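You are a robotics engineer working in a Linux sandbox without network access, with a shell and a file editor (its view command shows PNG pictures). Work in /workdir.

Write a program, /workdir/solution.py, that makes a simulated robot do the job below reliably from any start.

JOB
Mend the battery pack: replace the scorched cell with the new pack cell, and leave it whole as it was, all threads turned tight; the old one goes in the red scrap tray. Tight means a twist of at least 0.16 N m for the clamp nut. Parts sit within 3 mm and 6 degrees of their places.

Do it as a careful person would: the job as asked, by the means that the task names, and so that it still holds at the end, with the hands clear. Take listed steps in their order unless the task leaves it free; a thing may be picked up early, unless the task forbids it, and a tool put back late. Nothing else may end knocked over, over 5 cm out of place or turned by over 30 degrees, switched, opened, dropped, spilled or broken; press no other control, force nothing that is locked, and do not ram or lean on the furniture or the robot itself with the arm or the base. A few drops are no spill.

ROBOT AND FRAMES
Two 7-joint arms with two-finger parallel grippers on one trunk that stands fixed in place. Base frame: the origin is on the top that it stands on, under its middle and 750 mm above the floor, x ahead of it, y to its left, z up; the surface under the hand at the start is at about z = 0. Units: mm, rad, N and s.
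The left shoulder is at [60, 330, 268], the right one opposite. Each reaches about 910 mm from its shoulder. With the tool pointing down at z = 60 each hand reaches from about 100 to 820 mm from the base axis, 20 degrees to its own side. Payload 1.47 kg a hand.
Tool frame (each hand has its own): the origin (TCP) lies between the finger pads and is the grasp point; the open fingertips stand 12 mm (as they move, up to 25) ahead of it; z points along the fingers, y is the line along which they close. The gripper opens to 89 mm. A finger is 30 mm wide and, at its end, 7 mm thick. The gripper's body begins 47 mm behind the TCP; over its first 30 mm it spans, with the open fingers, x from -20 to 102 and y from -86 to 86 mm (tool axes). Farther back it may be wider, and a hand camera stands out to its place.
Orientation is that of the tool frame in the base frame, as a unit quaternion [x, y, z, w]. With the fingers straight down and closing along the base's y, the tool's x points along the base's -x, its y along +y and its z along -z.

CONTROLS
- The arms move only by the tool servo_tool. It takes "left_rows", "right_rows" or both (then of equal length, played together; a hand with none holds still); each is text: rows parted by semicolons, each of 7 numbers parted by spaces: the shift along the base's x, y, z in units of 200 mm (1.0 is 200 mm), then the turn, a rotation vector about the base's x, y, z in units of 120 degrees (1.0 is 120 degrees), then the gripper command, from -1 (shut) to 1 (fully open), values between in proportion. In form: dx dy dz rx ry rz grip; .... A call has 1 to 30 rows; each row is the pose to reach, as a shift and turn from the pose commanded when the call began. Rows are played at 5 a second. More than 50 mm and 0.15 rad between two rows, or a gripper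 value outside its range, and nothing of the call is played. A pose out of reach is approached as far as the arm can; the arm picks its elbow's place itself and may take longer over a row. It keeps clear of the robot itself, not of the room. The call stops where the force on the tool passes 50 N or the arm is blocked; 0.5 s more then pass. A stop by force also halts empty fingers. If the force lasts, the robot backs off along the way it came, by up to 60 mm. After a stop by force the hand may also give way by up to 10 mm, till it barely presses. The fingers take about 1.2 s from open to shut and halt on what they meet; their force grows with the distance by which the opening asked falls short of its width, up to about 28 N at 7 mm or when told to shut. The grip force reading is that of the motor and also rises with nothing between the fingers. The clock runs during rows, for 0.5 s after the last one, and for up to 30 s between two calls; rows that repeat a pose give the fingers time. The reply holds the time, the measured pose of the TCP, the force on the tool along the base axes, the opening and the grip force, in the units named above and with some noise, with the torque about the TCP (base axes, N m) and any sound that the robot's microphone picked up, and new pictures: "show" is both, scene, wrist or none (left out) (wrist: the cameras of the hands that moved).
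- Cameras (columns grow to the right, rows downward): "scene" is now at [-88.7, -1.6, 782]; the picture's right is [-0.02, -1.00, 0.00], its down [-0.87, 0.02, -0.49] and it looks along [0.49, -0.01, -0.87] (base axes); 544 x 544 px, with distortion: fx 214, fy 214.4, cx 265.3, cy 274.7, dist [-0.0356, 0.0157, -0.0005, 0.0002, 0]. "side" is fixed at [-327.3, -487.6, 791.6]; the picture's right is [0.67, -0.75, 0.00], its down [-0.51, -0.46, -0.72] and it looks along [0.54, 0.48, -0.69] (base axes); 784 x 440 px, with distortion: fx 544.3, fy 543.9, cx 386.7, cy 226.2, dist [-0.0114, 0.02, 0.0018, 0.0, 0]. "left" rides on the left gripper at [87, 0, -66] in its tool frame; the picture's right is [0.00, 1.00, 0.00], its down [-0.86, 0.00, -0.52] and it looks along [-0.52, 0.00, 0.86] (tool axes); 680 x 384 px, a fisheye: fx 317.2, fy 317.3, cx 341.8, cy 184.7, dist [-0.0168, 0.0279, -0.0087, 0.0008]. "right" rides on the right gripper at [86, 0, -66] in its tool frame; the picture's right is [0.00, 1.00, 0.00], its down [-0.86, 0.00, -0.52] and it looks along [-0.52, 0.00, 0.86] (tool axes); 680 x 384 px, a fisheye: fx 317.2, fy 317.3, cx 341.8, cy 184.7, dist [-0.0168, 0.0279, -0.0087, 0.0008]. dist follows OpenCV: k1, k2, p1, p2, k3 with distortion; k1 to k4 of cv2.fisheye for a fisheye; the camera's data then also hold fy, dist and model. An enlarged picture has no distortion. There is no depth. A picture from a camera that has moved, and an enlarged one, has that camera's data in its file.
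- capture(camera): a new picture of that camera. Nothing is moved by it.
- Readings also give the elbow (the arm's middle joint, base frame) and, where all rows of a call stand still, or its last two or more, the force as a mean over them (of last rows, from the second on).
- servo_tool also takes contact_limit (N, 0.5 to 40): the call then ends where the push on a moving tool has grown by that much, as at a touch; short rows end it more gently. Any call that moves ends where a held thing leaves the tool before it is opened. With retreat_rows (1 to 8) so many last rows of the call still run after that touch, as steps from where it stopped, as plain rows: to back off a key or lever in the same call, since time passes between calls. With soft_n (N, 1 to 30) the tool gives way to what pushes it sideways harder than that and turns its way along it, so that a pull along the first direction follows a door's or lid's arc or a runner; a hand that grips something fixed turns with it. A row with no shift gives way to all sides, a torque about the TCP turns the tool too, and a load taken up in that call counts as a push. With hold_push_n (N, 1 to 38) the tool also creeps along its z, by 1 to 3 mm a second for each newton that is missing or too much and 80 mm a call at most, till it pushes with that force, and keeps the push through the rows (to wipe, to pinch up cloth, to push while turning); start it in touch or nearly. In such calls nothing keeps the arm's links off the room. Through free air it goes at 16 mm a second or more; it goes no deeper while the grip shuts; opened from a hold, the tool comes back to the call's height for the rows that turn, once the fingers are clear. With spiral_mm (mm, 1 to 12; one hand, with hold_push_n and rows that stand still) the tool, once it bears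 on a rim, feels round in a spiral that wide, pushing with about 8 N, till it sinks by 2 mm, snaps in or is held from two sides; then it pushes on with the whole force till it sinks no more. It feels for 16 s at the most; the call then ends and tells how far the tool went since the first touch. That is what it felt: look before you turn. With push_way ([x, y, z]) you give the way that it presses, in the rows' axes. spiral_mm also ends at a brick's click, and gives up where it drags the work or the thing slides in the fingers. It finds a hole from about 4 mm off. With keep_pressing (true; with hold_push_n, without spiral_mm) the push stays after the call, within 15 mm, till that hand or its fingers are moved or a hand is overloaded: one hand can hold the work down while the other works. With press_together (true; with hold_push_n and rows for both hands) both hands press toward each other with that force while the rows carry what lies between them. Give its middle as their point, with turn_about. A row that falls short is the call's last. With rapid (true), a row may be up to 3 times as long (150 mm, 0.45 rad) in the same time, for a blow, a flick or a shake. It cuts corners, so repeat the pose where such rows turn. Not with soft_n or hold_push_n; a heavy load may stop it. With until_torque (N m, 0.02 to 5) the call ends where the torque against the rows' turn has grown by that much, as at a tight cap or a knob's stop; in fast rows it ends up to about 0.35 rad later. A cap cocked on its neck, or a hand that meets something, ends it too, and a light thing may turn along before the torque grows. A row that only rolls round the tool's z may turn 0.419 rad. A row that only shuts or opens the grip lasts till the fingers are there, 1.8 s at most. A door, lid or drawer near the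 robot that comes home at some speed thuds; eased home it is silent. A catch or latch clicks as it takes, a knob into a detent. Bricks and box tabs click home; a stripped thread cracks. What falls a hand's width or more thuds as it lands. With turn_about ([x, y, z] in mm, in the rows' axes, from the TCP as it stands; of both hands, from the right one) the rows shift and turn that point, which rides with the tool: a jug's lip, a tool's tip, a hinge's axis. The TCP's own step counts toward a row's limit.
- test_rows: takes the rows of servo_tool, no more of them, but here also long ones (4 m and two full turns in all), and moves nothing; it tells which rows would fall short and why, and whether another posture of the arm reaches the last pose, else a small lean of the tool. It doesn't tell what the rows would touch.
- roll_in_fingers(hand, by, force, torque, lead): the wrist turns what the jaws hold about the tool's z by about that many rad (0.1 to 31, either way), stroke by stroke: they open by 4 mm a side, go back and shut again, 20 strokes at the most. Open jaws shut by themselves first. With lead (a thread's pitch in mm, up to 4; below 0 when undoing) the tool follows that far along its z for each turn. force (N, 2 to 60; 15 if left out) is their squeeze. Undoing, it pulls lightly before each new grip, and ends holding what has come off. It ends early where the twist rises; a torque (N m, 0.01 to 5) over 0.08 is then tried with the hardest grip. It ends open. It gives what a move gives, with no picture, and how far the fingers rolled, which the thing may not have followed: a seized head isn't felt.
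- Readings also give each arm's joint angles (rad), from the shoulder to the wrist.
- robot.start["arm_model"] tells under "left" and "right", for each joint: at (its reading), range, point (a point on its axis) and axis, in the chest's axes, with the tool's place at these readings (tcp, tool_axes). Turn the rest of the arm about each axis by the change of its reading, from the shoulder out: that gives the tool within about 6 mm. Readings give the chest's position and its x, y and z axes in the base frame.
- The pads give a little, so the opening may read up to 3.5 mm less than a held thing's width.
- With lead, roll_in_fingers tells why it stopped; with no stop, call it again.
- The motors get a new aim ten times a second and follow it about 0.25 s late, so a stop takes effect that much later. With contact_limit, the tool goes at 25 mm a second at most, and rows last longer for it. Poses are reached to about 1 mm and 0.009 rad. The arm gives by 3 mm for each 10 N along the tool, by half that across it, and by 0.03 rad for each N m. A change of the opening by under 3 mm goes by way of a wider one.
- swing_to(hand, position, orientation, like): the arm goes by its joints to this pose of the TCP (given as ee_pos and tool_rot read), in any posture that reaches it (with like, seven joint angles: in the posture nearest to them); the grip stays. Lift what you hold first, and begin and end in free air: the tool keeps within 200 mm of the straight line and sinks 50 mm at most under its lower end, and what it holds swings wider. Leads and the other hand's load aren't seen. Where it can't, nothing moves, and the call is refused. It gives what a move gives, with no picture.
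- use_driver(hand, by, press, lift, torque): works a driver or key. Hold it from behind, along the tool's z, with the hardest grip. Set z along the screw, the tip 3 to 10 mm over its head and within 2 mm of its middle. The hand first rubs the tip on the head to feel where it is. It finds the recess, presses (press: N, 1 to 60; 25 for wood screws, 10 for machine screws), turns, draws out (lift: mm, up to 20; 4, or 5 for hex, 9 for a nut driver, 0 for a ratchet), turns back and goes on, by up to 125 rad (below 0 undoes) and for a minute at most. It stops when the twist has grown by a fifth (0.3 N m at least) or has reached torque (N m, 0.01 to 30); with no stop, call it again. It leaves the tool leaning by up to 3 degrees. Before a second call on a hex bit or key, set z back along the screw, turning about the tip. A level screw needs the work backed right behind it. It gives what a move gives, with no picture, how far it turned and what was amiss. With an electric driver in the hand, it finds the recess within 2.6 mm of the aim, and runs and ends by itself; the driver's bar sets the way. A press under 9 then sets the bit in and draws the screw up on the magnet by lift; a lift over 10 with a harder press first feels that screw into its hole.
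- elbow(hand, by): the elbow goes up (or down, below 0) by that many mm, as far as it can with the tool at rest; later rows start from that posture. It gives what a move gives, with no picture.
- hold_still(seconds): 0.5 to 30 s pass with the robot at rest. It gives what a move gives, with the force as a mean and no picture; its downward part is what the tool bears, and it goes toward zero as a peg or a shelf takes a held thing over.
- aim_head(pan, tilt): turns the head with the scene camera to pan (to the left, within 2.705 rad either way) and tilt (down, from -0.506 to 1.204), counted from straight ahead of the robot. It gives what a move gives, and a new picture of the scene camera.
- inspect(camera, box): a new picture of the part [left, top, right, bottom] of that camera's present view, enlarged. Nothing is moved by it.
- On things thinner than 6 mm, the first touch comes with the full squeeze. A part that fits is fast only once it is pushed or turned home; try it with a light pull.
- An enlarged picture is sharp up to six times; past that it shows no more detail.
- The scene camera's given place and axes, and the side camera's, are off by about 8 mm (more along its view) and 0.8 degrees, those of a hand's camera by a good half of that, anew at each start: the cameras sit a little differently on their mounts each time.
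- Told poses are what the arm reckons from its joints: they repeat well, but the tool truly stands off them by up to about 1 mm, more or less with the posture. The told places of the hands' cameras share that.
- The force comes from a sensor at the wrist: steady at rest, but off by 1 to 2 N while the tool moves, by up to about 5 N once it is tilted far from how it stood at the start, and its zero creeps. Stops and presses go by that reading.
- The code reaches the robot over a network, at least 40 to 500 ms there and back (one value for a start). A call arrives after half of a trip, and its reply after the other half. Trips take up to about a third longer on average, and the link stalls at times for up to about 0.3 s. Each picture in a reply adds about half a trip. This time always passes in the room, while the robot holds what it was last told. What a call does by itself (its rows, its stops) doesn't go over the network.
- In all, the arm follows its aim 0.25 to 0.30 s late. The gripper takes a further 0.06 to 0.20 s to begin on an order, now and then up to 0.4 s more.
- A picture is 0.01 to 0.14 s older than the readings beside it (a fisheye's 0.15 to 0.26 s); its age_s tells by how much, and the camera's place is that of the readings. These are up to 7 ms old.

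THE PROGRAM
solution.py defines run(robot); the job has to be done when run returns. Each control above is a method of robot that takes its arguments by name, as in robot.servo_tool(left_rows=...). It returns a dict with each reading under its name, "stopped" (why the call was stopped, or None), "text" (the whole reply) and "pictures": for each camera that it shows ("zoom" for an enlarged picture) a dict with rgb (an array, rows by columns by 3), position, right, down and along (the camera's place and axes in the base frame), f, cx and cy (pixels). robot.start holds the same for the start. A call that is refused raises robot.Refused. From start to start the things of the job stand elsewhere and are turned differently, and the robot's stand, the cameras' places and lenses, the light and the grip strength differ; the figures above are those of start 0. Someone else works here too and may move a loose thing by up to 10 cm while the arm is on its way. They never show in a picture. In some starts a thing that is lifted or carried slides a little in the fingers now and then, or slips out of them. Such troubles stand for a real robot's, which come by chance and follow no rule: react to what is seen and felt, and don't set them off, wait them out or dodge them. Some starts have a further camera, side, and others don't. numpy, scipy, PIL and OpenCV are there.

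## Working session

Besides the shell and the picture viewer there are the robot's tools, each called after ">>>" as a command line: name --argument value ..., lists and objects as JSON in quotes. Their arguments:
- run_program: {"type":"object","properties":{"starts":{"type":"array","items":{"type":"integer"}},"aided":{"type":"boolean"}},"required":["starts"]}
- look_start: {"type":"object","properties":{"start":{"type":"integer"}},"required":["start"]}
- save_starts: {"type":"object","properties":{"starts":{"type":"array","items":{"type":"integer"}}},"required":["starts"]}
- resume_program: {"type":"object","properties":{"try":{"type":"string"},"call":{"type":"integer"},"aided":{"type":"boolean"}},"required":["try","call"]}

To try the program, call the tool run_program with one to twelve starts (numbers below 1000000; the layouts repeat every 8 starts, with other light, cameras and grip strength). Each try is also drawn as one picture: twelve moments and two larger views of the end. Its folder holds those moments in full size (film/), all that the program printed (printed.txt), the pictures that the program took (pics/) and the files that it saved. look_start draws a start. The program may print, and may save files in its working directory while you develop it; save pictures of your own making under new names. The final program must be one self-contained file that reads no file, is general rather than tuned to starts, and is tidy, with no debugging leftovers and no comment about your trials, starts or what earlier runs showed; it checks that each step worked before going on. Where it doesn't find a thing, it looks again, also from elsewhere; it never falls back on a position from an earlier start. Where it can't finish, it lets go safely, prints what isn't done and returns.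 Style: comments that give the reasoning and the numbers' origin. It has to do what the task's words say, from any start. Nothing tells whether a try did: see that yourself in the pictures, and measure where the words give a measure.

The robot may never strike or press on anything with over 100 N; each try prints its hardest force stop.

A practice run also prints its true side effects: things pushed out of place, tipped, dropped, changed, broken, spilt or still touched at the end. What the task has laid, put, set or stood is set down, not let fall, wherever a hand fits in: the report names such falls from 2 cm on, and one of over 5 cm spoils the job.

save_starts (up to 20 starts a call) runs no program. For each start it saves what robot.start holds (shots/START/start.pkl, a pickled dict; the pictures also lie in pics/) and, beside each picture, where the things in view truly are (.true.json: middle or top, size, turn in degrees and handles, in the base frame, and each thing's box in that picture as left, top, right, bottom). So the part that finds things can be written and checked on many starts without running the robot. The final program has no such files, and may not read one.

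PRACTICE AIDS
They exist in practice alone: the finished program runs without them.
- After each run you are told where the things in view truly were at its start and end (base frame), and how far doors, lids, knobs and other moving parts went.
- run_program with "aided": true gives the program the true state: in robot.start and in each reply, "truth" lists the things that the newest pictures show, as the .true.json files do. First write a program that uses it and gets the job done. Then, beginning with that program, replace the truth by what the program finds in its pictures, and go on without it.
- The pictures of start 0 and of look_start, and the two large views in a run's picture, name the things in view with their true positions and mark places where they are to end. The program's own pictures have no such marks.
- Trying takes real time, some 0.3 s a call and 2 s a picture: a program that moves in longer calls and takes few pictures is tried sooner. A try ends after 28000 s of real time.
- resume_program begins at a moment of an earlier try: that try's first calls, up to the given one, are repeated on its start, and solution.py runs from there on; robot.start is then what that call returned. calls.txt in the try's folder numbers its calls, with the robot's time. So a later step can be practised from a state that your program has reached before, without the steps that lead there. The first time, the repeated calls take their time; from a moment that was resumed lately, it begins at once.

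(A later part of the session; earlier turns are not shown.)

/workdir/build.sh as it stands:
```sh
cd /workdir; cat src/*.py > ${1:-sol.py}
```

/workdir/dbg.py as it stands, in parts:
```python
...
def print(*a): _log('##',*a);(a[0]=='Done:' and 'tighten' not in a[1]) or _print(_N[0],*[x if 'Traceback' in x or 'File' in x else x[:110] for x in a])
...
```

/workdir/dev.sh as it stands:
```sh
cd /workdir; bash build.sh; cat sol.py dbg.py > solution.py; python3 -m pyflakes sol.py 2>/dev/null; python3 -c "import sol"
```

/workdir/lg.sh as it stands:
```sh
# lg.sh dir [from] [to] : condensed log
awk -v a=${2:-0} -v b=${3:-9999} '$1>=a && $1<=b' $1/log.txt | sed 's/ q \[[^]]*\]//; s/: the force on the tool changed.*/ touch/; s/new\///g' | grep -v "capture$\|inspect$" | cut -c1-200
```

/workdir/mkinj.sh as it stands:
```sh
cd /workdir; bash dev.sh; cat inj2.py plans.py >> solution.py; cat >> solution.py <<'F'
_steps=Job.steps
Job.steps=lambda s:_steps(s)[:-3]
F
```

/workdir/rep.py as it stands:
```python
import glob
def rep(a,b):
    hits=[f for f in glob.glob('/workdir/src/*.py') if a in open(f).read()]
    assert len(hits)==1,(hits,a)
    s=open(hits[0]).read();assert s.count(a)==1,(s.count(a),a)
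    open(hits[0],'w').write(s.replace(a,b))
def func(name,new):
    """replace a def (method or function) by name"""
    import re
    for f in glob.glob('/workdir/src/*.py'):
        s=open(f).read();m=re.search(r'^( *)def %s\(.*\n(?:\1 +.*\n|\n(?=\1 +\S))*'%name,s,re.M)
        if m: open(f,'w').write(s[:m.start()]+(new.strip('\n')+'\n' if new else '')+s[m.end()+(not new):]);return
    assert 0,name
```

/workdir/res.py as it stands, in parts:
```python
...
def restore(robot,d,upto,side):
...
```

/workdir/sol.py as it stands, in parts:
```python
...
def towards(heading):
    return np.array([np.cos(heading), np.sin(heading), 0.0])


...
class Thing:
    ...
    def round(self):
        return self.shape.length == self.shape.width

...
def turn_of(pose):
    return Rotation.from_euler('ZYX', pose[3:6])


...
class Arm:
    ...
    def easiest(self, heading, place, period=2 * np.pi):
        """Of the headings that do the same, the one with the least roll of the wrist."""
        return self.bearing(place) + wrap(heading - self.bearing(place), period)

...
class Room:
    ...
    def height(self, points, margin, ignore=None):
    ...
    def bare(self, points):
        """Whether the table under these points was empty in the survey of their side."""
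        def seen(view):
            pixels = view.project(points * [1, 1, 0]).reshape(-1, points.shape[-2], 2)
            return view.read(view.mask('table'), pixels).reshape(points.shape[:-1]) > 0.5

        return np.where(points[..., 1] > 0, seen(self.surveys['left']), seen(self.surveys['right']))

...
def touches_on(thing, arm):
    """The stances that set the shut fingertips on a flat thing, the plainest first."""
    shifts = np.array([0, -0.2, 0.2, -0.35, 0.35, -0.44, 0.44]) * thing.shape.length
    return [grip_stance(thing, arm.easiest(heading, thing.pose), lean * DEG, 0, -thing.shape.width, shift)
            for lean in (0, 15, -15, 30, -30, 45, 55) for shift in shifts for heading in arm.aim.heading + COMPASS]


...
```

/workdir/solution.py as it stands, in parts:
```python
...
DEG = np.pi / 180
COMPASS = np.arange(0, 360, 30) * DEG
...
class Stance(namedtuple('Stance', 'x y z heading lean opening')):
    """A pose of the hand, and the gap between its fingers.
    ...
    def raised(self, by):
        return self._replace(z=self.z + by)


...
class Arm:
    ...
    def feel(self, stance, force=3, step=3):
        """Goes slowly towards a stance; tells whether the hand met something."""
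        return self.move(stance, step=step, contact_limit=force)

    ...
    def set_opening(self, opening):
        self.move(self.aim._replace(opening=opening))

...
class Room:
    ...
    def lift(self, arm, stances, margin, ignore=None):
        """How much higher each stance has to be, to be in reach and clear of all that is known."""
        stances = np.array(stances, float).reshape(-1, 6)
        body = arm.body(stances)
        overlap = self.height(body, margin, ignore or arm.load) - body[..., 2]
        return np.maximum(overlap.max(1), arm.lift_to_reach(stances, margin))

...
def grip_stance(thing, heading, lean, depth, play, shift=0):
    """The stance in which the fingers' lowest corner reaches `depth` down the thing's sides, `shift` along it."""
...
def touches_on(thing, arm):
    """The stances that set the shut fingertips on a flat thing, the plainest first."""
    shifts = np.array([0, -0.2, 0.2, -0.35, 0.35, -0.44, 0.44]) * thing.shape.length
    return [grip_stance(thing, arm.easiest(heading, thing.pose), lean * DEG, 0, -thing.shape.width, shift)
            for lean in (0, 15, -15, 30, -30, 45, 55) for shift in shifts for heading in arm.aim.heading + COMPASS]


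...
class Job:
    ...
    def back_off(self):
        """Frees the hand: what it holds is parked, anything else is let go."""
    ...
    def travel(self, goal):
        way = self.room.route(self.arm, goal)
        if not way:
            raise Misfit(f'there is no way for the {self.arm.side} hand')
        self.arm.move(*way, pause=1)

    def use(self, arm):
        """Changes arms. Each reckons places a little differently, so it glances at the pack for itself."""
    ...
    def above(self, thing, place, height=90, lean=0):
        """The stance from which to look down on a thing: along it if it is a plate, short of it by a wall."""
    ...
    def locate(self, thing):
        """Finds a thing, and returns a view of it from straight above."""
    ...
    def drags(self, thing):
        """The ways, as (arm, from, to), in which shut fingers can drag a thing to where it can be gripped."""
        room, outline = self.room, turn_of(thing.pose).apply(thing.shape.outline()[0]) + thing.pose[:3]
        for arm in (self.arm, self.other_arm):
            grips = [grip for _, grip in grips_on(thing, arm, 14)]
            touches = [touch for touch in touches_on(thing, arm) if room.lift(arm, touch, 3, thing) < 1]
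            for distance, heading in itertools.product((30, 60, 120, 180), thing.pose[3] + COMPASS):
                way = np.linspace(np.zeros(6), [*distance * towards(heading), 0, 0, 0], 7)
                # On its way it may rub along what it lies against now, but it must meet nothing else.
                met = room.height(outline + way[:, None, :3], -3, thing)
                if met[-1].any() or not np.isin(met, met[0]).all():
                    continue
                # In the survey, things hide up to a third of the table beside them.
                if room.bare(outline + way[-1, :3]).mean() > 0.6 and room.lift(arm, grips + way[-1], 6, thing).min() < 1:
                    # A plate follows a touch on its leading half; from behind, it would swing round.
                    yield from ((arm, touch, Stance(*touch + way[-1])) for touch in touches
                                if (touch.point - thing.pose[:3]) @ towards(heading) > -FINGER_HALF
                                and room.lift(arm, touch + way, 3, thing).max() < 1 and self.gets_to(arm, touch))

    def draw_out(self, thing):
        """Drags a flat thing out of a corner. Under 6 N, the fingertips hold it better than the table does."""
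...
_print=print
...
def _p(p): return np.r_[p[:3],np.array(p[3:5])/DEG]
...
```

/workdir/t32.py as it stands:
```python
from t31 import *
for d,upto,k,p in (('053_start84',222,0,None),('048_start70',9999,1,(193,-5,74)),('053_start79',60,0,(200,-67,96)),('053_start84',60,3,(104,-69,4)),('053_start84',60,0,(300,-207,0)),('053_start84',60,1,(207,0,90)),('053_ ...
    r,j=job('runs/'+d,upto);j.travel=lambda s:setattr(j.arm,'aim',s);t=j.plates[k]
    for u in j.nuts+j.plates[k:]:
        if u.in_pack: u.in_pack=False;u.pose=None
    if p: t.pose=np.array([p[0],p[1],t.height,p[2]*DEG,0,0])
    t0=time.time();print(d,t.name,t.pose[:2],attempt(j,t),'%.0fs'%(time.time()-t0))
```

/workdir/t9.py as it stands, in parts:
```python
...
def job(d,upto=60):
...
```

>>> resume_program --try "053_start84" --call 201

```text
start 84: the program ran to its end; ended at 548 s after 32 calls; force stops 0; side effects: none; picture: runs/056_start84/film.png
truly, at the start (base frame, mm): battery pack base middle [136.0, 47.0, 59.0], turned -99.0 degrees; pack cell middle [142.0, 86.0, 42.0], turned -99.0 degrees; pack cell middle [138.0, 60.0, 42.0], turned -99.0 degrees; pack cell middle [219.0, 300.0, 37.0], turned -82.0 degrees; pack cell middle [130.0, 9.0, 42.0], turned -99.0 degrees; cell spacer middle [136.0, 47.0, 60.0], turned -99.0 degrees; copper bus bar middle [136.0, 47.0, 78.0], turned -99.0 degrees; pressure pad middle [136.0, 47.0, 85.0], turned -99.0 degrees; protection board middle [136.0, 47.0, 94.0], turned -99.0 degrees; pack lid middle [136.0, 47.0, 102.0], turned -99.0 degrees; clamp nut middle [146.0, 110.0, 114.0], turned -99.0 degrees; clamp nut middle [126.0, -16.0, 114.0], turned -99.0 degrees; scorched cell middle [134.0, 34.0, 42.0], turned -99.0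 degrees; red scrap tray top [183.0, -311.0, 4.0], turned -97.0 degrees; dust blower middle [328.0, 335.0, 56.0], turned -85.0 degrees; leaflet middle [318.0, 15.0, 133.0], turned -90.0 degrees
truly, at the end (base frame, mm): battery pack base middle [136.0, 46.0, 59.0], turned -99.0 degrees; pack cell middle [142.0, 85.0, 43.0], turned -99.0 degrees; pack cell middle [138.0, 59.0, 43.0], turned -99.0 degrees; pack cell middle [219.0, 300.0, 37.0], turned -82.0 degrees; pack cell middle [130.0, 8.0, 43.0], turned -99.0 degrees; cell spacer middle [136.0, 46.0, 60.0], turned -99.0 degrees; copper bus bar middle [301.0, -294.0, 3.0], turned 89.0 degrees; pressure pad middle [361.0, -330.0, 4.0], turned -90.0 degrees; protection board middle [433.0, -547.0, 6.0], turned 90.0 degrees; pack lid middle [505.0, -534.0, 5.0], turned 90.0 degrees; clamp nut middle [289.0, -414.0, 8.0], turned 74.0 degrees; clamp nut middle [264.0, -462.0, 8.0], turned 77.0 degrees; scorched cell middle [134.0, 33.0, 43.0], turned -99.0 degrees; red scrap tray top [183.0, -311.0, 4.0], turned -97.0 degrees; scrap tray middle [183.0, -311.0, 13.0], turned -97.0 degrees; cloth tray middle [543.0, -255.0, 11.0], turned -90.0 degrees
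0 Trying again: the bus bar was lost
32 OK
```

```bash
cd /workdir && bash lg.sh runs/056_start84 0 8 | cut -c1-160; bash lg.sh runs/054_start84 0 3 | cut -c1-160;  bash lg.sh runs/055_start84 0 3 | cut -c1-160; head -3 runs/056_start84/calls.txt; sed -n 198,203p runs/056_start84/calls.txt
```

```text
0 t0 ## Trying again: the bus bar was lost
1 t502 back_off/set_opening r [ 300.4 -294.3 101. ] f [-0.4 -0.1 0.7] tq 0.01 w 25.6 g 0.0  
2 t504 back_off r [ 300.1 -294.3 141.8] f [-0.2 -0.2 0.5] tq 0.0 w 25.6 g 0.0  
3 t506 look_for/locate/lookouts/travel r [ 300.5 -293.8 175.9] f [-0.41 -0.17 0.89] tq 0.0 w 37.8 g 0.0  
5 t506 SIGHT bus bar [ 303.81 -294.62 6. 268.92 -0. ] 0.95 0.97 0.27 0.97 
6 t510 look_for/locate/travel r [ 303.8 -294.4 96.5] f [ 0.07 -0.16 0.39] tq 0.01 w 37.8 g 0.0  
8 t510 SIGHT bus bar [ 303.55 -294.48 6. 268.95 -0. ] 0.93 0.93 0.94 0.95 
0 t0 ## Trying again: the bus bar was lost
1 t498 back_off r [ 228.8 -239.5 203.8] f [-0.2 -0.2 0.5] tq 0.0 w 0.0 g 22.9  
2 t500 look_for/locate/lookouts/travel r [ 228.9 -239.5 238.3] f [-0.36 -0.21 0.84] tq 0.01 w 38.1 g 0.0  
1 t500 _run/back_off/set_opening r [ 299.8 -294.1 61. ] f [-0.3 -0.1 0.7] tq 0.02 w 25.6 g 0.0  
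2 t502 _run/back_off r [ 300.1 -294. 100.9] f [-0.3 -0.3 0.7] tq 0.0 w 25.6 g 0.2  
2 t502 ROUTE [ 300. -294. 153. -90. 0.] [ 315. -312. 250. -45. 0.] [ 330. -330. 400. 0. 0.]
3 t506 _run/travel r [ 330.8 -329.6 399.9] f [-0.4 -0.24 0.94] tq 0.01 w 59.5 g 0.0  
1 1.4 s servo_tool
2 5.5 s swing_to
3 6.9 s servo_tool
198 490.2 s servo_tool
199 490.9 s test_rows
200 497.8 s servo_tool
201 499.9 s servo_tool
202 501.7 s servo_tool
203 504.0 s servo_tool
```

>>> resume_program --try "054_start84" --call 203

```text
start 84: the program ran to its end; ended at 551 s after 32 calls; force stops 0; side effects: none; picture: runs/057_start84/film.png
truly, at the start (base frame, mm): battery pack base middle [136.0, 47.0, 59.0], turned -99.0 degrees; pack cell middle [142.0, 86.0, 42.0], turned -99.0 degrees; pack cell middle [138.0, 60.0, 42.0], turned -99.0 degrees; pack cell middle [219.0, 300.0, 37.0], turned -82.0 degrees; pack cell middle [130.0, 9.0, 42.0], turned -99.0 degrees; cell spacer middle [136.0, 47.0, 60.0], turned -99.0 degrees; copper bus bar middle [136.0, 47.0, 78.0], turned -99.0 degrees; pressure pad middle [136.0, 47.0, 85.0], turned -99.0 degrees; protection board middle [136.0, 47.0, 94.0], turned -99.0 degrees; pack lid middle [136.0, 47.0, 102.0], turned -99.0 degrees; clamp nut middle [146.0, 110.0, 114.0], turned -99.0 degrees; clamp nut middle [126.0, -16.0, 114.0], turned -99.0 degrees; scorched cell middle [134.0, 34.0, 42.0], turned -99.0 degrees; red scrap tray top [183.0, -311.0, 4.0], turned -97.0 degrees; dust blower middle [328.0, 335.0, 56.0], turned -85.0 degrees; leaflet middle [318.0, 15.0, 133.0], turned -90.0 degrees
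truly, at the end (base frame, mm): battery pack base middle [136.0, 46.0, 59.0], turned -99.0 degrees; pack cell middle [142.0, 85.0, 43.0], turned -99.0 degrees; pack cell middle [138.0, 59.0, 43.0], turned -99.0 degrees; pack cell middle [219.0, 300.0, 37.0], turned -82.0 degrees; pack cell middle [130.0, 8.0, 43.0], turned -99.0 degrees; cell spacer middle [136.0, 46.0, 60.0], turned -99.0 degrees; copper bus bar middle [302.0, -293.0, 3.0], turned 89.0 degrees; pressure pad middle [361.0, -330.0, 4.0], turned -90.0 degrees; protection board middle [433.0, -547.0, 6.0], turned 90.0 degrees; pack lid middle [505.0, -534.0, 5.0], turned 90.0 degrees; clamp nut middle [289.0, -414.0, 8.0], turned 74.0 degrees; clamp nut middle [264.0, -462.0, 8.0], turned 77.0 degrees; scorched cell middle [134.0, 33.0, 43.0], turned -99.0 degrees; red scrap tray top [183.0, -311.0, 4.0], turned -97.0 degrees; scrap tray middle [183.0, -311.0, 13.0], turned -97.0 degrees; cloth tray middle [543.0, -255.0, 11.0], turned -90.0 degrees
0 Trying again: the bus bar was lost
32 OK
```

```bash
cd /workdir && cat > x11.py <<'E'
def _run(robot):
    j=restore(robot,'053_start84',222,1);a=j.arm;t=j.plates[0];under=t.pose.copy()
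    a.set_opening(0);a.feel(a.aim.raised(-45));j.back_off();j.travel(a.rest)
    j.draw_out(t);_print('dry run',j.arm.side,_p(np.array(j.arm.aim)));j.back_off()
    t.pose=np.array([300,-294,6,np.pi/2,0,0]);j.locate(t);_print(_p(t.pose));a=j.arm
    s=grip_stance(t,-60*DEG,45*DEG,0,-18,64);j.drags=lambda t:[(a,s,Stance(*np.array(s)+[-22,36,0,0,0,0]))]
    s=grip_stance(t,-60*DEG,45*DEG,0,-18,-64);j.drags=lambda t:[(a,s,Stance(*np.array(s)+[20,-10,0,0,0,0]))]
    s=grip_stance(t,120*DEG,45*DEG,0,-18,-64);j.drags=lambda t:[(a,s,Stance(*np.array(s)+[22,-56,0,0,0,0]))]
    _print(j.room.lift(a,s,3,t))
    j.draw_out(t);j.back_off();j.locate(t);_print(_p(t.pose))
E
bash dev.sh; cat res.py x11.py >> solution.py
```

```text
(no output)
```

>>> resume_program --try "053_start84" --call 200

```text
start 84: the program ran to its end; ended at 552 s after 22 calls; force stops 0; side effects: none; picture: runs/058_start84/film.png
truly, at the start (base frame, mm): battery pack base middle [136.0, 47.0, 59.0], turned -99.0 degrees; pack cell middle [142.0, 86.0, 42.0], turned -99.0 degrees; pack cell middle [138.0, 60.0, 42.0], turned -99.0 degrees; pack cell middle [219.0, 300.0, 37.0], turned -82.0 degrees; pack cell middle [130.0, 9.0, 42.0], turned -99.0 degrees; cell spacer middle [136.0, 47.0, 60.0], turned -99.0 degrees; copper bus bar middle [136.0, 47.0, 78.0], turned -99.0 degrees; pressure pad middle [136.0, 47.0, 85.0], turned -99.0 degrees; protection board middle [136.0, 47.0, 94.0], turned -99.0 degrees; pack lid middle [136.0, 47.0, 102.0], turned -99.0 degrees; clamp nut middle [146.0, 110.0, 114.0], turned -99.0 degrees; clamp nut middle [126.0, -16.0, 114.0], turned -99.0 degrees; scorched cell middle [134.0, 34.0, 42.0], turned -99.0 degrees; red scrap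 tray top [183.0, -311.0, 4.0], turned -97.0 degrees; dust blower middle [328.0, 335.0, 56.0], turned -85.0 degrees; leaflet middle [318.0, 15.0, 133.0], turned -90.0 degrees
truly, at the end (base frame, mm): battery pack base middle [136.0, 46.0, 59.0], turned -99.0 degrees; pack cell middle [142.0, 85.0, 43.0], turned -99.0 degrees; pack cell middle [138.0, 59.0, 43.0], turned -99.0 degrees; pack cell middle [219.0, 300.0, 37.0], turned -82.0 degrees; pack cell middle [130.0, 8.0, 43.0], turned -99.0 degrees; cell spacer middle [136.0, 46.0, 60.0], turned -99.0 degrees; copper bus bar middle [323.0, -348.0, 3.0], turned 90.0 degrees; pressure pad middle [361.0, -330.0, 4.0], turned -90.0 degrees; protection board middle [433.0, -547.0, 6.0], turned 90.0 degrees; pack lid middle [505.0, -534.0, 5.0], turned 90.0 degrees; clamp nut middle [289.0, -414.0, 8.0], turned 74.0 degrees; clamp nut middle [264.0, -462.0, 8.0], turned 77.0 degrees; scorched cell middle [134.0, 33.0, 43.0], turned -99.0 degrees; red scrap tray top [183.0, -311.0, 4.0], turned -97.0 degrees; scrap tray middle [183.0, -311.0, 13.0], turned -97.0 degrees; pink microfibre cloth middle [317.0, -593.0, 14.0], its own corners [[324.0, -518.0, 1.0], [383.0, -539.0, 4.0], [377.0, -699.0, 1.0], [287.0, -634.0, 14.0]], 29% lying open
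dry run right [ 330. -330.  400.    0.    0.]
[ 300.02 -295.11    6.     90.06    0.  ]
[-6.]
[ 322.87 -348.65    6.     89.85    0.  ]
```

```bash
cd /workdir && grep -n "test_rows" runs/058_start84/log.txt | cut -c60-260; grep ROUTE runs/058_start84/log.txt
```

```text
ches test_rows left hand would fall short: row 5 (row 5: the arm would meet the other arm; short by 49.0 mm and 0.0 rad; anot
aches test_rows left hand would fall short: row 5 (row 5: the arm would meet the other arm; short by 49.0 mm and 0.0 rad; anot
4 t507 ROUTE [ 300. -294. 153. -90. 0.] [ 315. -312. 233. -45. 0.] [ 330. -330. 400. 0. 0.]
5 t512 ROUTE [330. 330. 400. -0. 0.] [116. -39. 277. -60. 23.] [ 141. -168. 204. -120. 45.]
6 t512 ROUTE [330. 330. 400. -0. 0.] [116. -39. 277. -60. 23.] [ 141. -168. 204. -120. 45.]
9 t518 ROUTE [ 330. -330. 440. 0. 0.] [ 315. -312. 268. -45. 0.] [ 300. -294. 153. -90. 0.]
9 t518 ROUTE [ 330. -330. 440. 0. 0.] [ 315. -312. 268. -45. 0.] [ 300. -294. 153. -90. 0.]
12 t522 ROUTE [ 300. -294. 157. -90. 0.] [ 355. -429. 157. 15. 22.] [ 350. -445. 157. 120. 45.]
19 t547 ROUTE [ 329. -427. 157. 120. 45.] [ 325. -389. 157. 105. 22.] [ 322. -351. 157. 90. 0.]
19 t547 ROUTE [ 329. -427. 157. 120. 45.] [ 325. -389. 157. 105. 22.] [ 322. -351. 157. 90. 0.]
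```

```bash
cd /workdir && cat > t34.py <<'E'
from t31 import *
r,j=job('runs/053_start84',222);t=j.plates[0]
for arm in j.arms:
  for sh in (-64,-68):
    for lean in (45,55,65):
      print(arm.side,sh,lean,[(h,[int(j.room.lift(arm,grip_stance(t,arm.easiest(h*DEG,t.pose),lean*DEG,0,-18,sh),m,t)[0]) for m in (3,0,-5)]) for h in (-112,-97,-82)])
E
python3 t34.py
```

```text
left -64 45 [(-112, [-6, -6, -6]), (-97, [181, -6, -6]), (-82, [312, 181, -6])]
left -64 55 [(-112, [-6, -6, -6]), (-97, [-6, -6, -6]), (-82, [-6, -6, -6])]
left -64 65 [(-112, [-5, -5, -5]), (-97, [49, -5, -5]), (-82, [9, 9, 9])]
left -68 45 [(-112, [-6, -6, -6]), (-97, [-6, -6, -6]), (-82, [181, 181, -6])]
left -68 55 [(-112, [-6, -6, -6]), (-97, [-6, -6, -6]), (-82, [-6, -6, -6])]
left -68 65 [(-112, [3, -5, -5]), (-97, [49, 49, -5]), (-82, [9, 9, 9])]
right -64 45 [(-112, [9999, 9999, 9999]), (-97, [181, -6, -6]), (-82, [312, 181, -6])]
right -64 55 [(-112, [9999, 9999, 9999]), (-97, [-6, -6, -6]), (-82, [-6, -6, -6])]
right -64 65 [(-112, [9999, 9999, 9999]), (-97, [9999, 9999, 9999]), (-82, [9, 9, 9])]
right -68 45 [(-112, [9999, 9999, 9999]), (-97, [-6, -6, -6]), (-82, [181, 181, -6])]
right -68 55 [(-112, [9999, 9999, 9999]), (-97, [9999, 9999, 9999]), (-82, [-6, -6, -6])]
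right -68 65 [(-112, [9999, 9999, 9999]), (-97, [9999, 9999, 9999]), (-82, [9, 9, 9])]
```

```bash
cd /workdir && python3 - <<'E'
from rep import *
rep("for heading in arm.aim.heading + COMPASS]","for heading in thing.pose[3] + COMPASS]")
rep("itertools.product((30, 60, 120, 180), thing.pose[3] + COMPASS)","itertools.product(range(30, 181, 30), thing.pose[3] + COMPASS)")
E
cat > x11.py <<'E'
def _run(robot):
    j=restore(robot,'053_start84',222,1);a=j.arm;t=j.plates[0];under=t.pose.copy()
    a.set_opening(0);a.feel(a.aim.raised(-45));j.back_off();j.travel(a.rest)
    j.draw_out(t);_print('dry run',j.arm.side,_p(np.array(j.arm.aim)));j.back_off();j.use(j.arms[1]);j.travel(j.above(t,t.pose));_print('ok')
E
bash dev.sh; cat res.py x11.py >> solution.py; python3 t32.py
```

```text
053_start84 bus bar [ 100.7 -317.1] ('drag', 'l lean 45 off 76 by [22. 56.]') 2s
048_start70 pressure pad [193.  -5.] ('drag', 'r lean 0 off 64 by [ -8. -29.]') 1s
053_start79 bus bar [200. -67.] ('drag', 'r lean 0 off 29 by [-16. 149.]') 1s
053_start84 lid [104. -69.] ('drag', 'r lean 0 off 66 by [  4. -60.]') 1s
053_start84 bus bar [ 300. -207.] ('FAIL', '') 2s
053_start84 pressure pad [207.   0.] ('FAIL', '') 2s
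053_start84 pressure pad [207.  47.] ('FAIL', '') 2s
053_start83 protection board [180.   0.] ('drag', 'r lean 0 off 0 by [  0. 180.]') 1s
053_start83 lid [179. -10.] ('FAIL', '') 2s
```

>>> resume_program --try "053_start84" --call 200

```text
start 84: the program ran to its end; ended at 521 s after 9 calls; force stops 0; side effects: none; picture: runs/059_start84/film.png
truly, at the start (base frame, mm): battery pack base middle [136.0, 47.0, 59.0], turned -99.0 degrees; pack cell middle [142.0, 86.0, 42.0], turned -99.0 degrees; pack cell middle [138.0, 60.0, 42.0], turned -99.0 degrees; pack cell middle [219.0, 300.0, 37.0], turned -82.0 degrees; pack cell middle [130.0, 9.0, 42.0], turned -99.0 degrees; cell spacer middle [136.0, 47.0, 60.0], turned -99.0 degrees; copper bus bar middle [136.0, 47.0, 78.0], turned -99.0 degrees; pressure pad middle [136.0, 47.0, 85.0], turned -99.0 degrees; protection board middle [136.0, 47.0, 94.0], turned -99.0 degrees; pack lid middle [136.0, 47.0, 102.0], turned -99.0 degrees; clamp nut middle [146.0, 110.0, 114.0], turned -99.0 degrees; clamp nut middle [126.0, -16.0, 114.0], turned -99.0 degrees; scorched cell middle [134.0, 34.0, 42.0], turned -99.0 degrees; red scrap tray top [183.0, -311.0, 4.0], turned -97.0 degrees; dust blower middle [328.0, 335.0, 56.0], turned -85.0 degrees; leaflet middle [318.0, 15.0, 133.0], turned -90.0 degrees
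truly, at the end (base frame, mm): battery pack base middle [136.0, 46.0, 59.0], turned -99.0 degrees; pack cell middle [142.0, 85.0, 43.0], turned -99.0 degrees; pack cell middle [138.0, 59.0, 43.0], turned -99.0 degrees; pack cell middle [219.0, 300.0, 37.0], turned -82.0 degrees; pack cell middle [130.0, 8.0, 43.0], turned -99.0 degrees; cell spacer middle [136.0, 46.0, 60.0], turned -99.0 degrees; copper bus bar middle [301.0, -294.0, 3.0], turned 90.0 degrees; pressure pad middle [361.0, -330.0, 4.0], turned -90.0 degrees; protection board middle [433.0, -547.0, 6.0], turned 90.0 degrees; pack lid middle [505.0, -534.0, 5.0], turned 90.0 degrees; clamp nut middle [289.0, -414.0, 8.0], turned 74.0 degrees; clamp nut middle [264.0, -462.0, 8.0], turned 77.0 degrees; scorched cell middle [134.0, 33.0, 43.0], turned -99.0 degrees; red scrap tray top [183.0, -311.0, 4.0], turned -97.0 degrees; dust blower middle [328.0, 335.0, 56.0], turned -85.0 degrees; scrap tray middle [183.0, -311.0, 13.0], turned -97.0 degrees
dry run right [ 330. -330.  400.    0.    0.]
ok
```

```bash
cd /workdir && grep -n "test_rows" runs/059_start84/log.txt | cut -c60-260; grep ROUTE runs/059_start84/log.txt; cat > t34.py <<'E'
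from t31 import *
r,j=job('runs/053_start84',222);t=thing=j.plates[0];room=j.room;j.travel=lambda s:setattr(j.arm,'aim',s);j.arm=j.arms[1]
print(t.pose)
outline=turn_of(thing.pose).apply(thing.shape.outline()[0]) + thing.pose[:3]
for arm in j.arms:
    T=[x for x in touches_on(t,arm) if room.lift(arm,x,3,t)<1];print(arm.side,[(round(x.heading/DEG),round(x.lean/DEG),round(x.y)) for x in T])
    for distance, heading in itertools.product(range(30, 181, 30), thing.pose[3] + COMPASS):
        way = np.linspace(np.zeros(6), [*distance * towards(heading), 0, 0, 0], 7)
        met = room.height(outline + way[:, None, :3], -3, thing)
        if np.isin(met,met[0]).all() and way[-1,1]>0: print(way[-1,:2].round(),np.count_nonzero(met[-1]),room.bare(outline + way[-1, :3]).mean().round(2),[int(room.lift(arm,x+way,3,t).max()) for x in T])
E
python3 t34.py
```

```text
ches test_rows left hand would fall short: row 5 (row 5: the arm would meet the other arm; short by 60.0 mm and 0.0 rad; anot
4 t506 ROUTE [ 301. -294. 153. -90. 0.] [ 315. -312. 234. -45. 0.] [ 330. -330. 400. 0. 0.]
5 t511 ROUTE [330. 330. 400. -0. 0.] [109. -36. 277. -56. 23.] [ 128. -162. 202. -112. 45.]
8 t517 ROUTE [ 330. -330. 440. 0. 0.] [ 215. -324. 406. -41. 0.] [ 101. -317. 373. -82. 0.]
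[ 100.7  -317.1     6.      4.86   -0.      0.  ]
left [(-112, 45, -240), (-82, 55, -235), (-112, 55, -236)]
[11. 28.] 13 0.74 [-6, 21, 21]
[-4. 30.] 39 0.94 [-6, 13, -6]
[-19.  24.] 51 1.0 [-6, 601, -6]
[-28.  11.] 58 0.92 [-6, 601, -6]
[22. 56.] 0 0.73 [-6, 21, 21]
[-9. 59.] 34 1.0 [-6, 13, -6]
[-37.  47.] 44 1.0 [-6, 703, 21]
[-56.  22.] 52 1.0 [-6, 601, 13]
[-13.  89.] 23 1.0 [-6, 33, -6]
[-56.  71.] 35 1.0 [-6, 703, 21]
[-84.  33.] 42 1.0 [-6, 703, 13]
[-18. 119.] 0 0.77 [54, 73, 73]
[-75.  94.] 24 1.0 [14, 703, 73]
[-112.   44.] 14 1.0 [-6, 703, 13]
[-22. 148.] 0 0.66 [63, 73, 73]
[-93. 118.] 0 1.0 [744, 763, 763]
[-139.   55.] 0 1.0 [670, 703, 703]
[-26. 178.] 0 0.52 [71, 215, 77]
[-112.  141.] 0 0.99 [744, 763, 763]
[-167.   66.] 0 0.73 [670, 703, 703]
right [(-82, 55, -235)]
[11. 28.] 13 0.74 [21]
[-4. 30.] 39 0.94 [13]
[-19.  24.] 51 1.0 [601]
[-28.  11.] 58 0.92 [9999]
[22. 56.] 0 0.73 [21]
[-9. 59.] 34 1.0 [13]
[-37.  47.] 44 1.0 [9999]
[-56.  22.] 52 1.0 [9999]
[-13.  89.] 23 1.0 [33]
[-56.  71.] 35 1.0 [9999]
[-84.  33.] 42 1.0 [9999]
[-18. 119.] 0 0.77 [9999]
[-75.  94.] 24 1.0 [9999]
[-112.   44.] 14 1.0 [9999]
[-22. 148.] 0 0.66 [9999]
[-93. 118.] 0 1.0 [9999]
[-139.   55.] 0 1.0 [9999]
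[-26. 178.] 0 0.52 [9999]
[-112.  141.] 0 0.99 [9999]
[-167.   66.] 0 0.73 [9999]
```

```bash
cd /workdir && python3 - <<'E'
from rep import *
rep('''                # On its way it may rub along what it lies against now, but it must meet nothing else.
                met = room.height(outline + way[:, None, :3], -3, thing)
                if met[-1].any() or not np.isin(met, met[0]).all():
                    continue
                # In the survey, things hide up to a third of the table beside them.
                if room.bare(outline + way[-1, :3]).mean() > 0.6 and room.lift(arm, grips + way[-1], 6, thing).min() < 1:
''','''                # It may rub along what it lies against now. In the survey, things hide some of the table beside them.
                met = room.height(outline + way[:, None, :3], -3, thing)
                free = np.isin(met, met[0]).all() and room.bare(outline + way[-1, :3]).mean() > 0.6
                if free and room.lift(arm, grips + way[-1], 6, thing).min() < 1:
''')
E
bash dev.sh; cat res.py x11.py >> solution.py; python3 t32.py
```

```text
053_start84 bus bar [ 100.7 -317.1] ('drag', 'l lean 45 off 76 by [22. 56.]') 2s
048_start70 pressure pad [193.  -5.] ('drag', 'r lean 0 off 64 by [ -8. -29.]') 1s
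053_start79 bus bar [200. -67.] ('drag', 'r lean 0 off 29 by [-16. 149.]') 1s
053_start84 lid [104. -69.] ('drag', 'r lean 0 off 66 by [  4. -60.]') 1s
053_start84 bus bar [ 300. -207.] ('FAIL', '') 2s
053_start84 pressure pad [207.   0.] ('FAIL', '') 2s
053_start84 pressure pad [207.  47.] ('FAIL', '') 2s
053_start83 protection board [180.   0.] ('drag', 'r lean 0 off 0 by [  0. 180.]') 1s
053_start83 lid [179. -10.] ('FAIL', '') 2s
```

>>> resume_program --try "053_start84" --call 200

```text
start 84: the program ran to its end; ended at 565 s after 25 calls; force stops 0; side effects: none; picture: runs/060_start84/film.png
truly, at the start (base frame, mm): battery pack base middle [136.0, 47.0, 59.0], turned -99.0 degrees; pack cell middle [142.0, 86.0, 42.0], turned -99.0 degrees; pack cell middle [138.0, 60.0, 42.0], turned -99.0 degrees; pack cell middle [219.0, 300.0, 37.0], turned -82.0 degrees; pack cell middle [130.0, 9.0, 42.0], turned -99.0 degrees; cell spacer middle [136.0, 47.0, 60.0], turned -99.0 degrees; copper bus bar middle [136.0, 47.0, 78.0], turned -99.0 degrees; pressure pad middle [136.0, 47.0, 85.0], turned -99.0 degrees; protection board middle [136.0, 47.0, 94.0], turned -99.0 degrees; pack lid middle [136.0, 47.0, 102.0], turned -99.0 degrees; clamp nut middle [146.0, 110.0, 114.0], turned -99.0 degrees; clamp nut middle [126.0, -16.0, 114.0], turned -99.0 degrees; scorched cell middle [134.0, 34.0, 42.0], turned -99.0 degrees; red scrap tray top [183.0, -311.0, 4.0], turned -97.0 degrees; dust blower middle [328.0, 335.0, 56.0], turned -85.0 degrees; leaflet middle [318.0, 15.0, 133.0], turned -90.0 degrees
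truly, at the end (base frame, mm): battery pack base middle [133.0, 53.0, 59.0], turned -101.0 degrees; pack cell middle [140.0, 92.0, 43.0], turned -101.0 degrees; pack cell middle [135.0, 66.0, 43.0], turned -100.0 degrees; pack cell middle [219.0, 300.0, 37.0], turned -82.0 degrees; pack cell middle [126.0, 15.0, 43.0], turned -100.0 degrees; cell spacer middle [133.0, 53.0, 60.0], turned -101.0 degrees; copper bus bar middle [301.0, -294.0, 3.0], turned 90.0 degrees; pressure pad middle [361.0, -330.0, 4.0], turned -90.0 degrees; protection board middle [433.0, -547.0, 6.0], turned 90.0 degrees; pack lid middle [505.0, -534.0, 5.0], turned 90.0 degrees; clamp nut middle [289.0, -414.0, 8.0], turned 74.0 degrees; clamp nut middle [264.0, -462.0, 8.0], turned 77.0 degrees; scorched cell middle [131.0, 40.0, 43.0], turned -100.0 degrees; red scrap tray top [183.0, -311.0, 4.0], turned -97.0 degrees; dust blower middle [328.0, 335.0, 56.0], turned -85.0 degrees; output flange middle [28.0, -185.0, 25.0], turned -102.0 degrees
dry run left [  90.9  -181.4    26.2  -111.47   55.61]
ok
```

```bash
cd /workdir && python3 - <<'E'
import numpy as np
rng=np.random.default_rng(61)
names=['lid','protection board','pressure pad','bus bar']
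open('plans.py','w').write('PLANS='+repr({k:[(n,0,round(float(rng.uniform(0.15,1.9)),2)) for n in names+names[::-1]] for k in range(8)})+'\n')
E
bash mkinj.sh; cp -r src src_bak61
```

```text
(no output)
```

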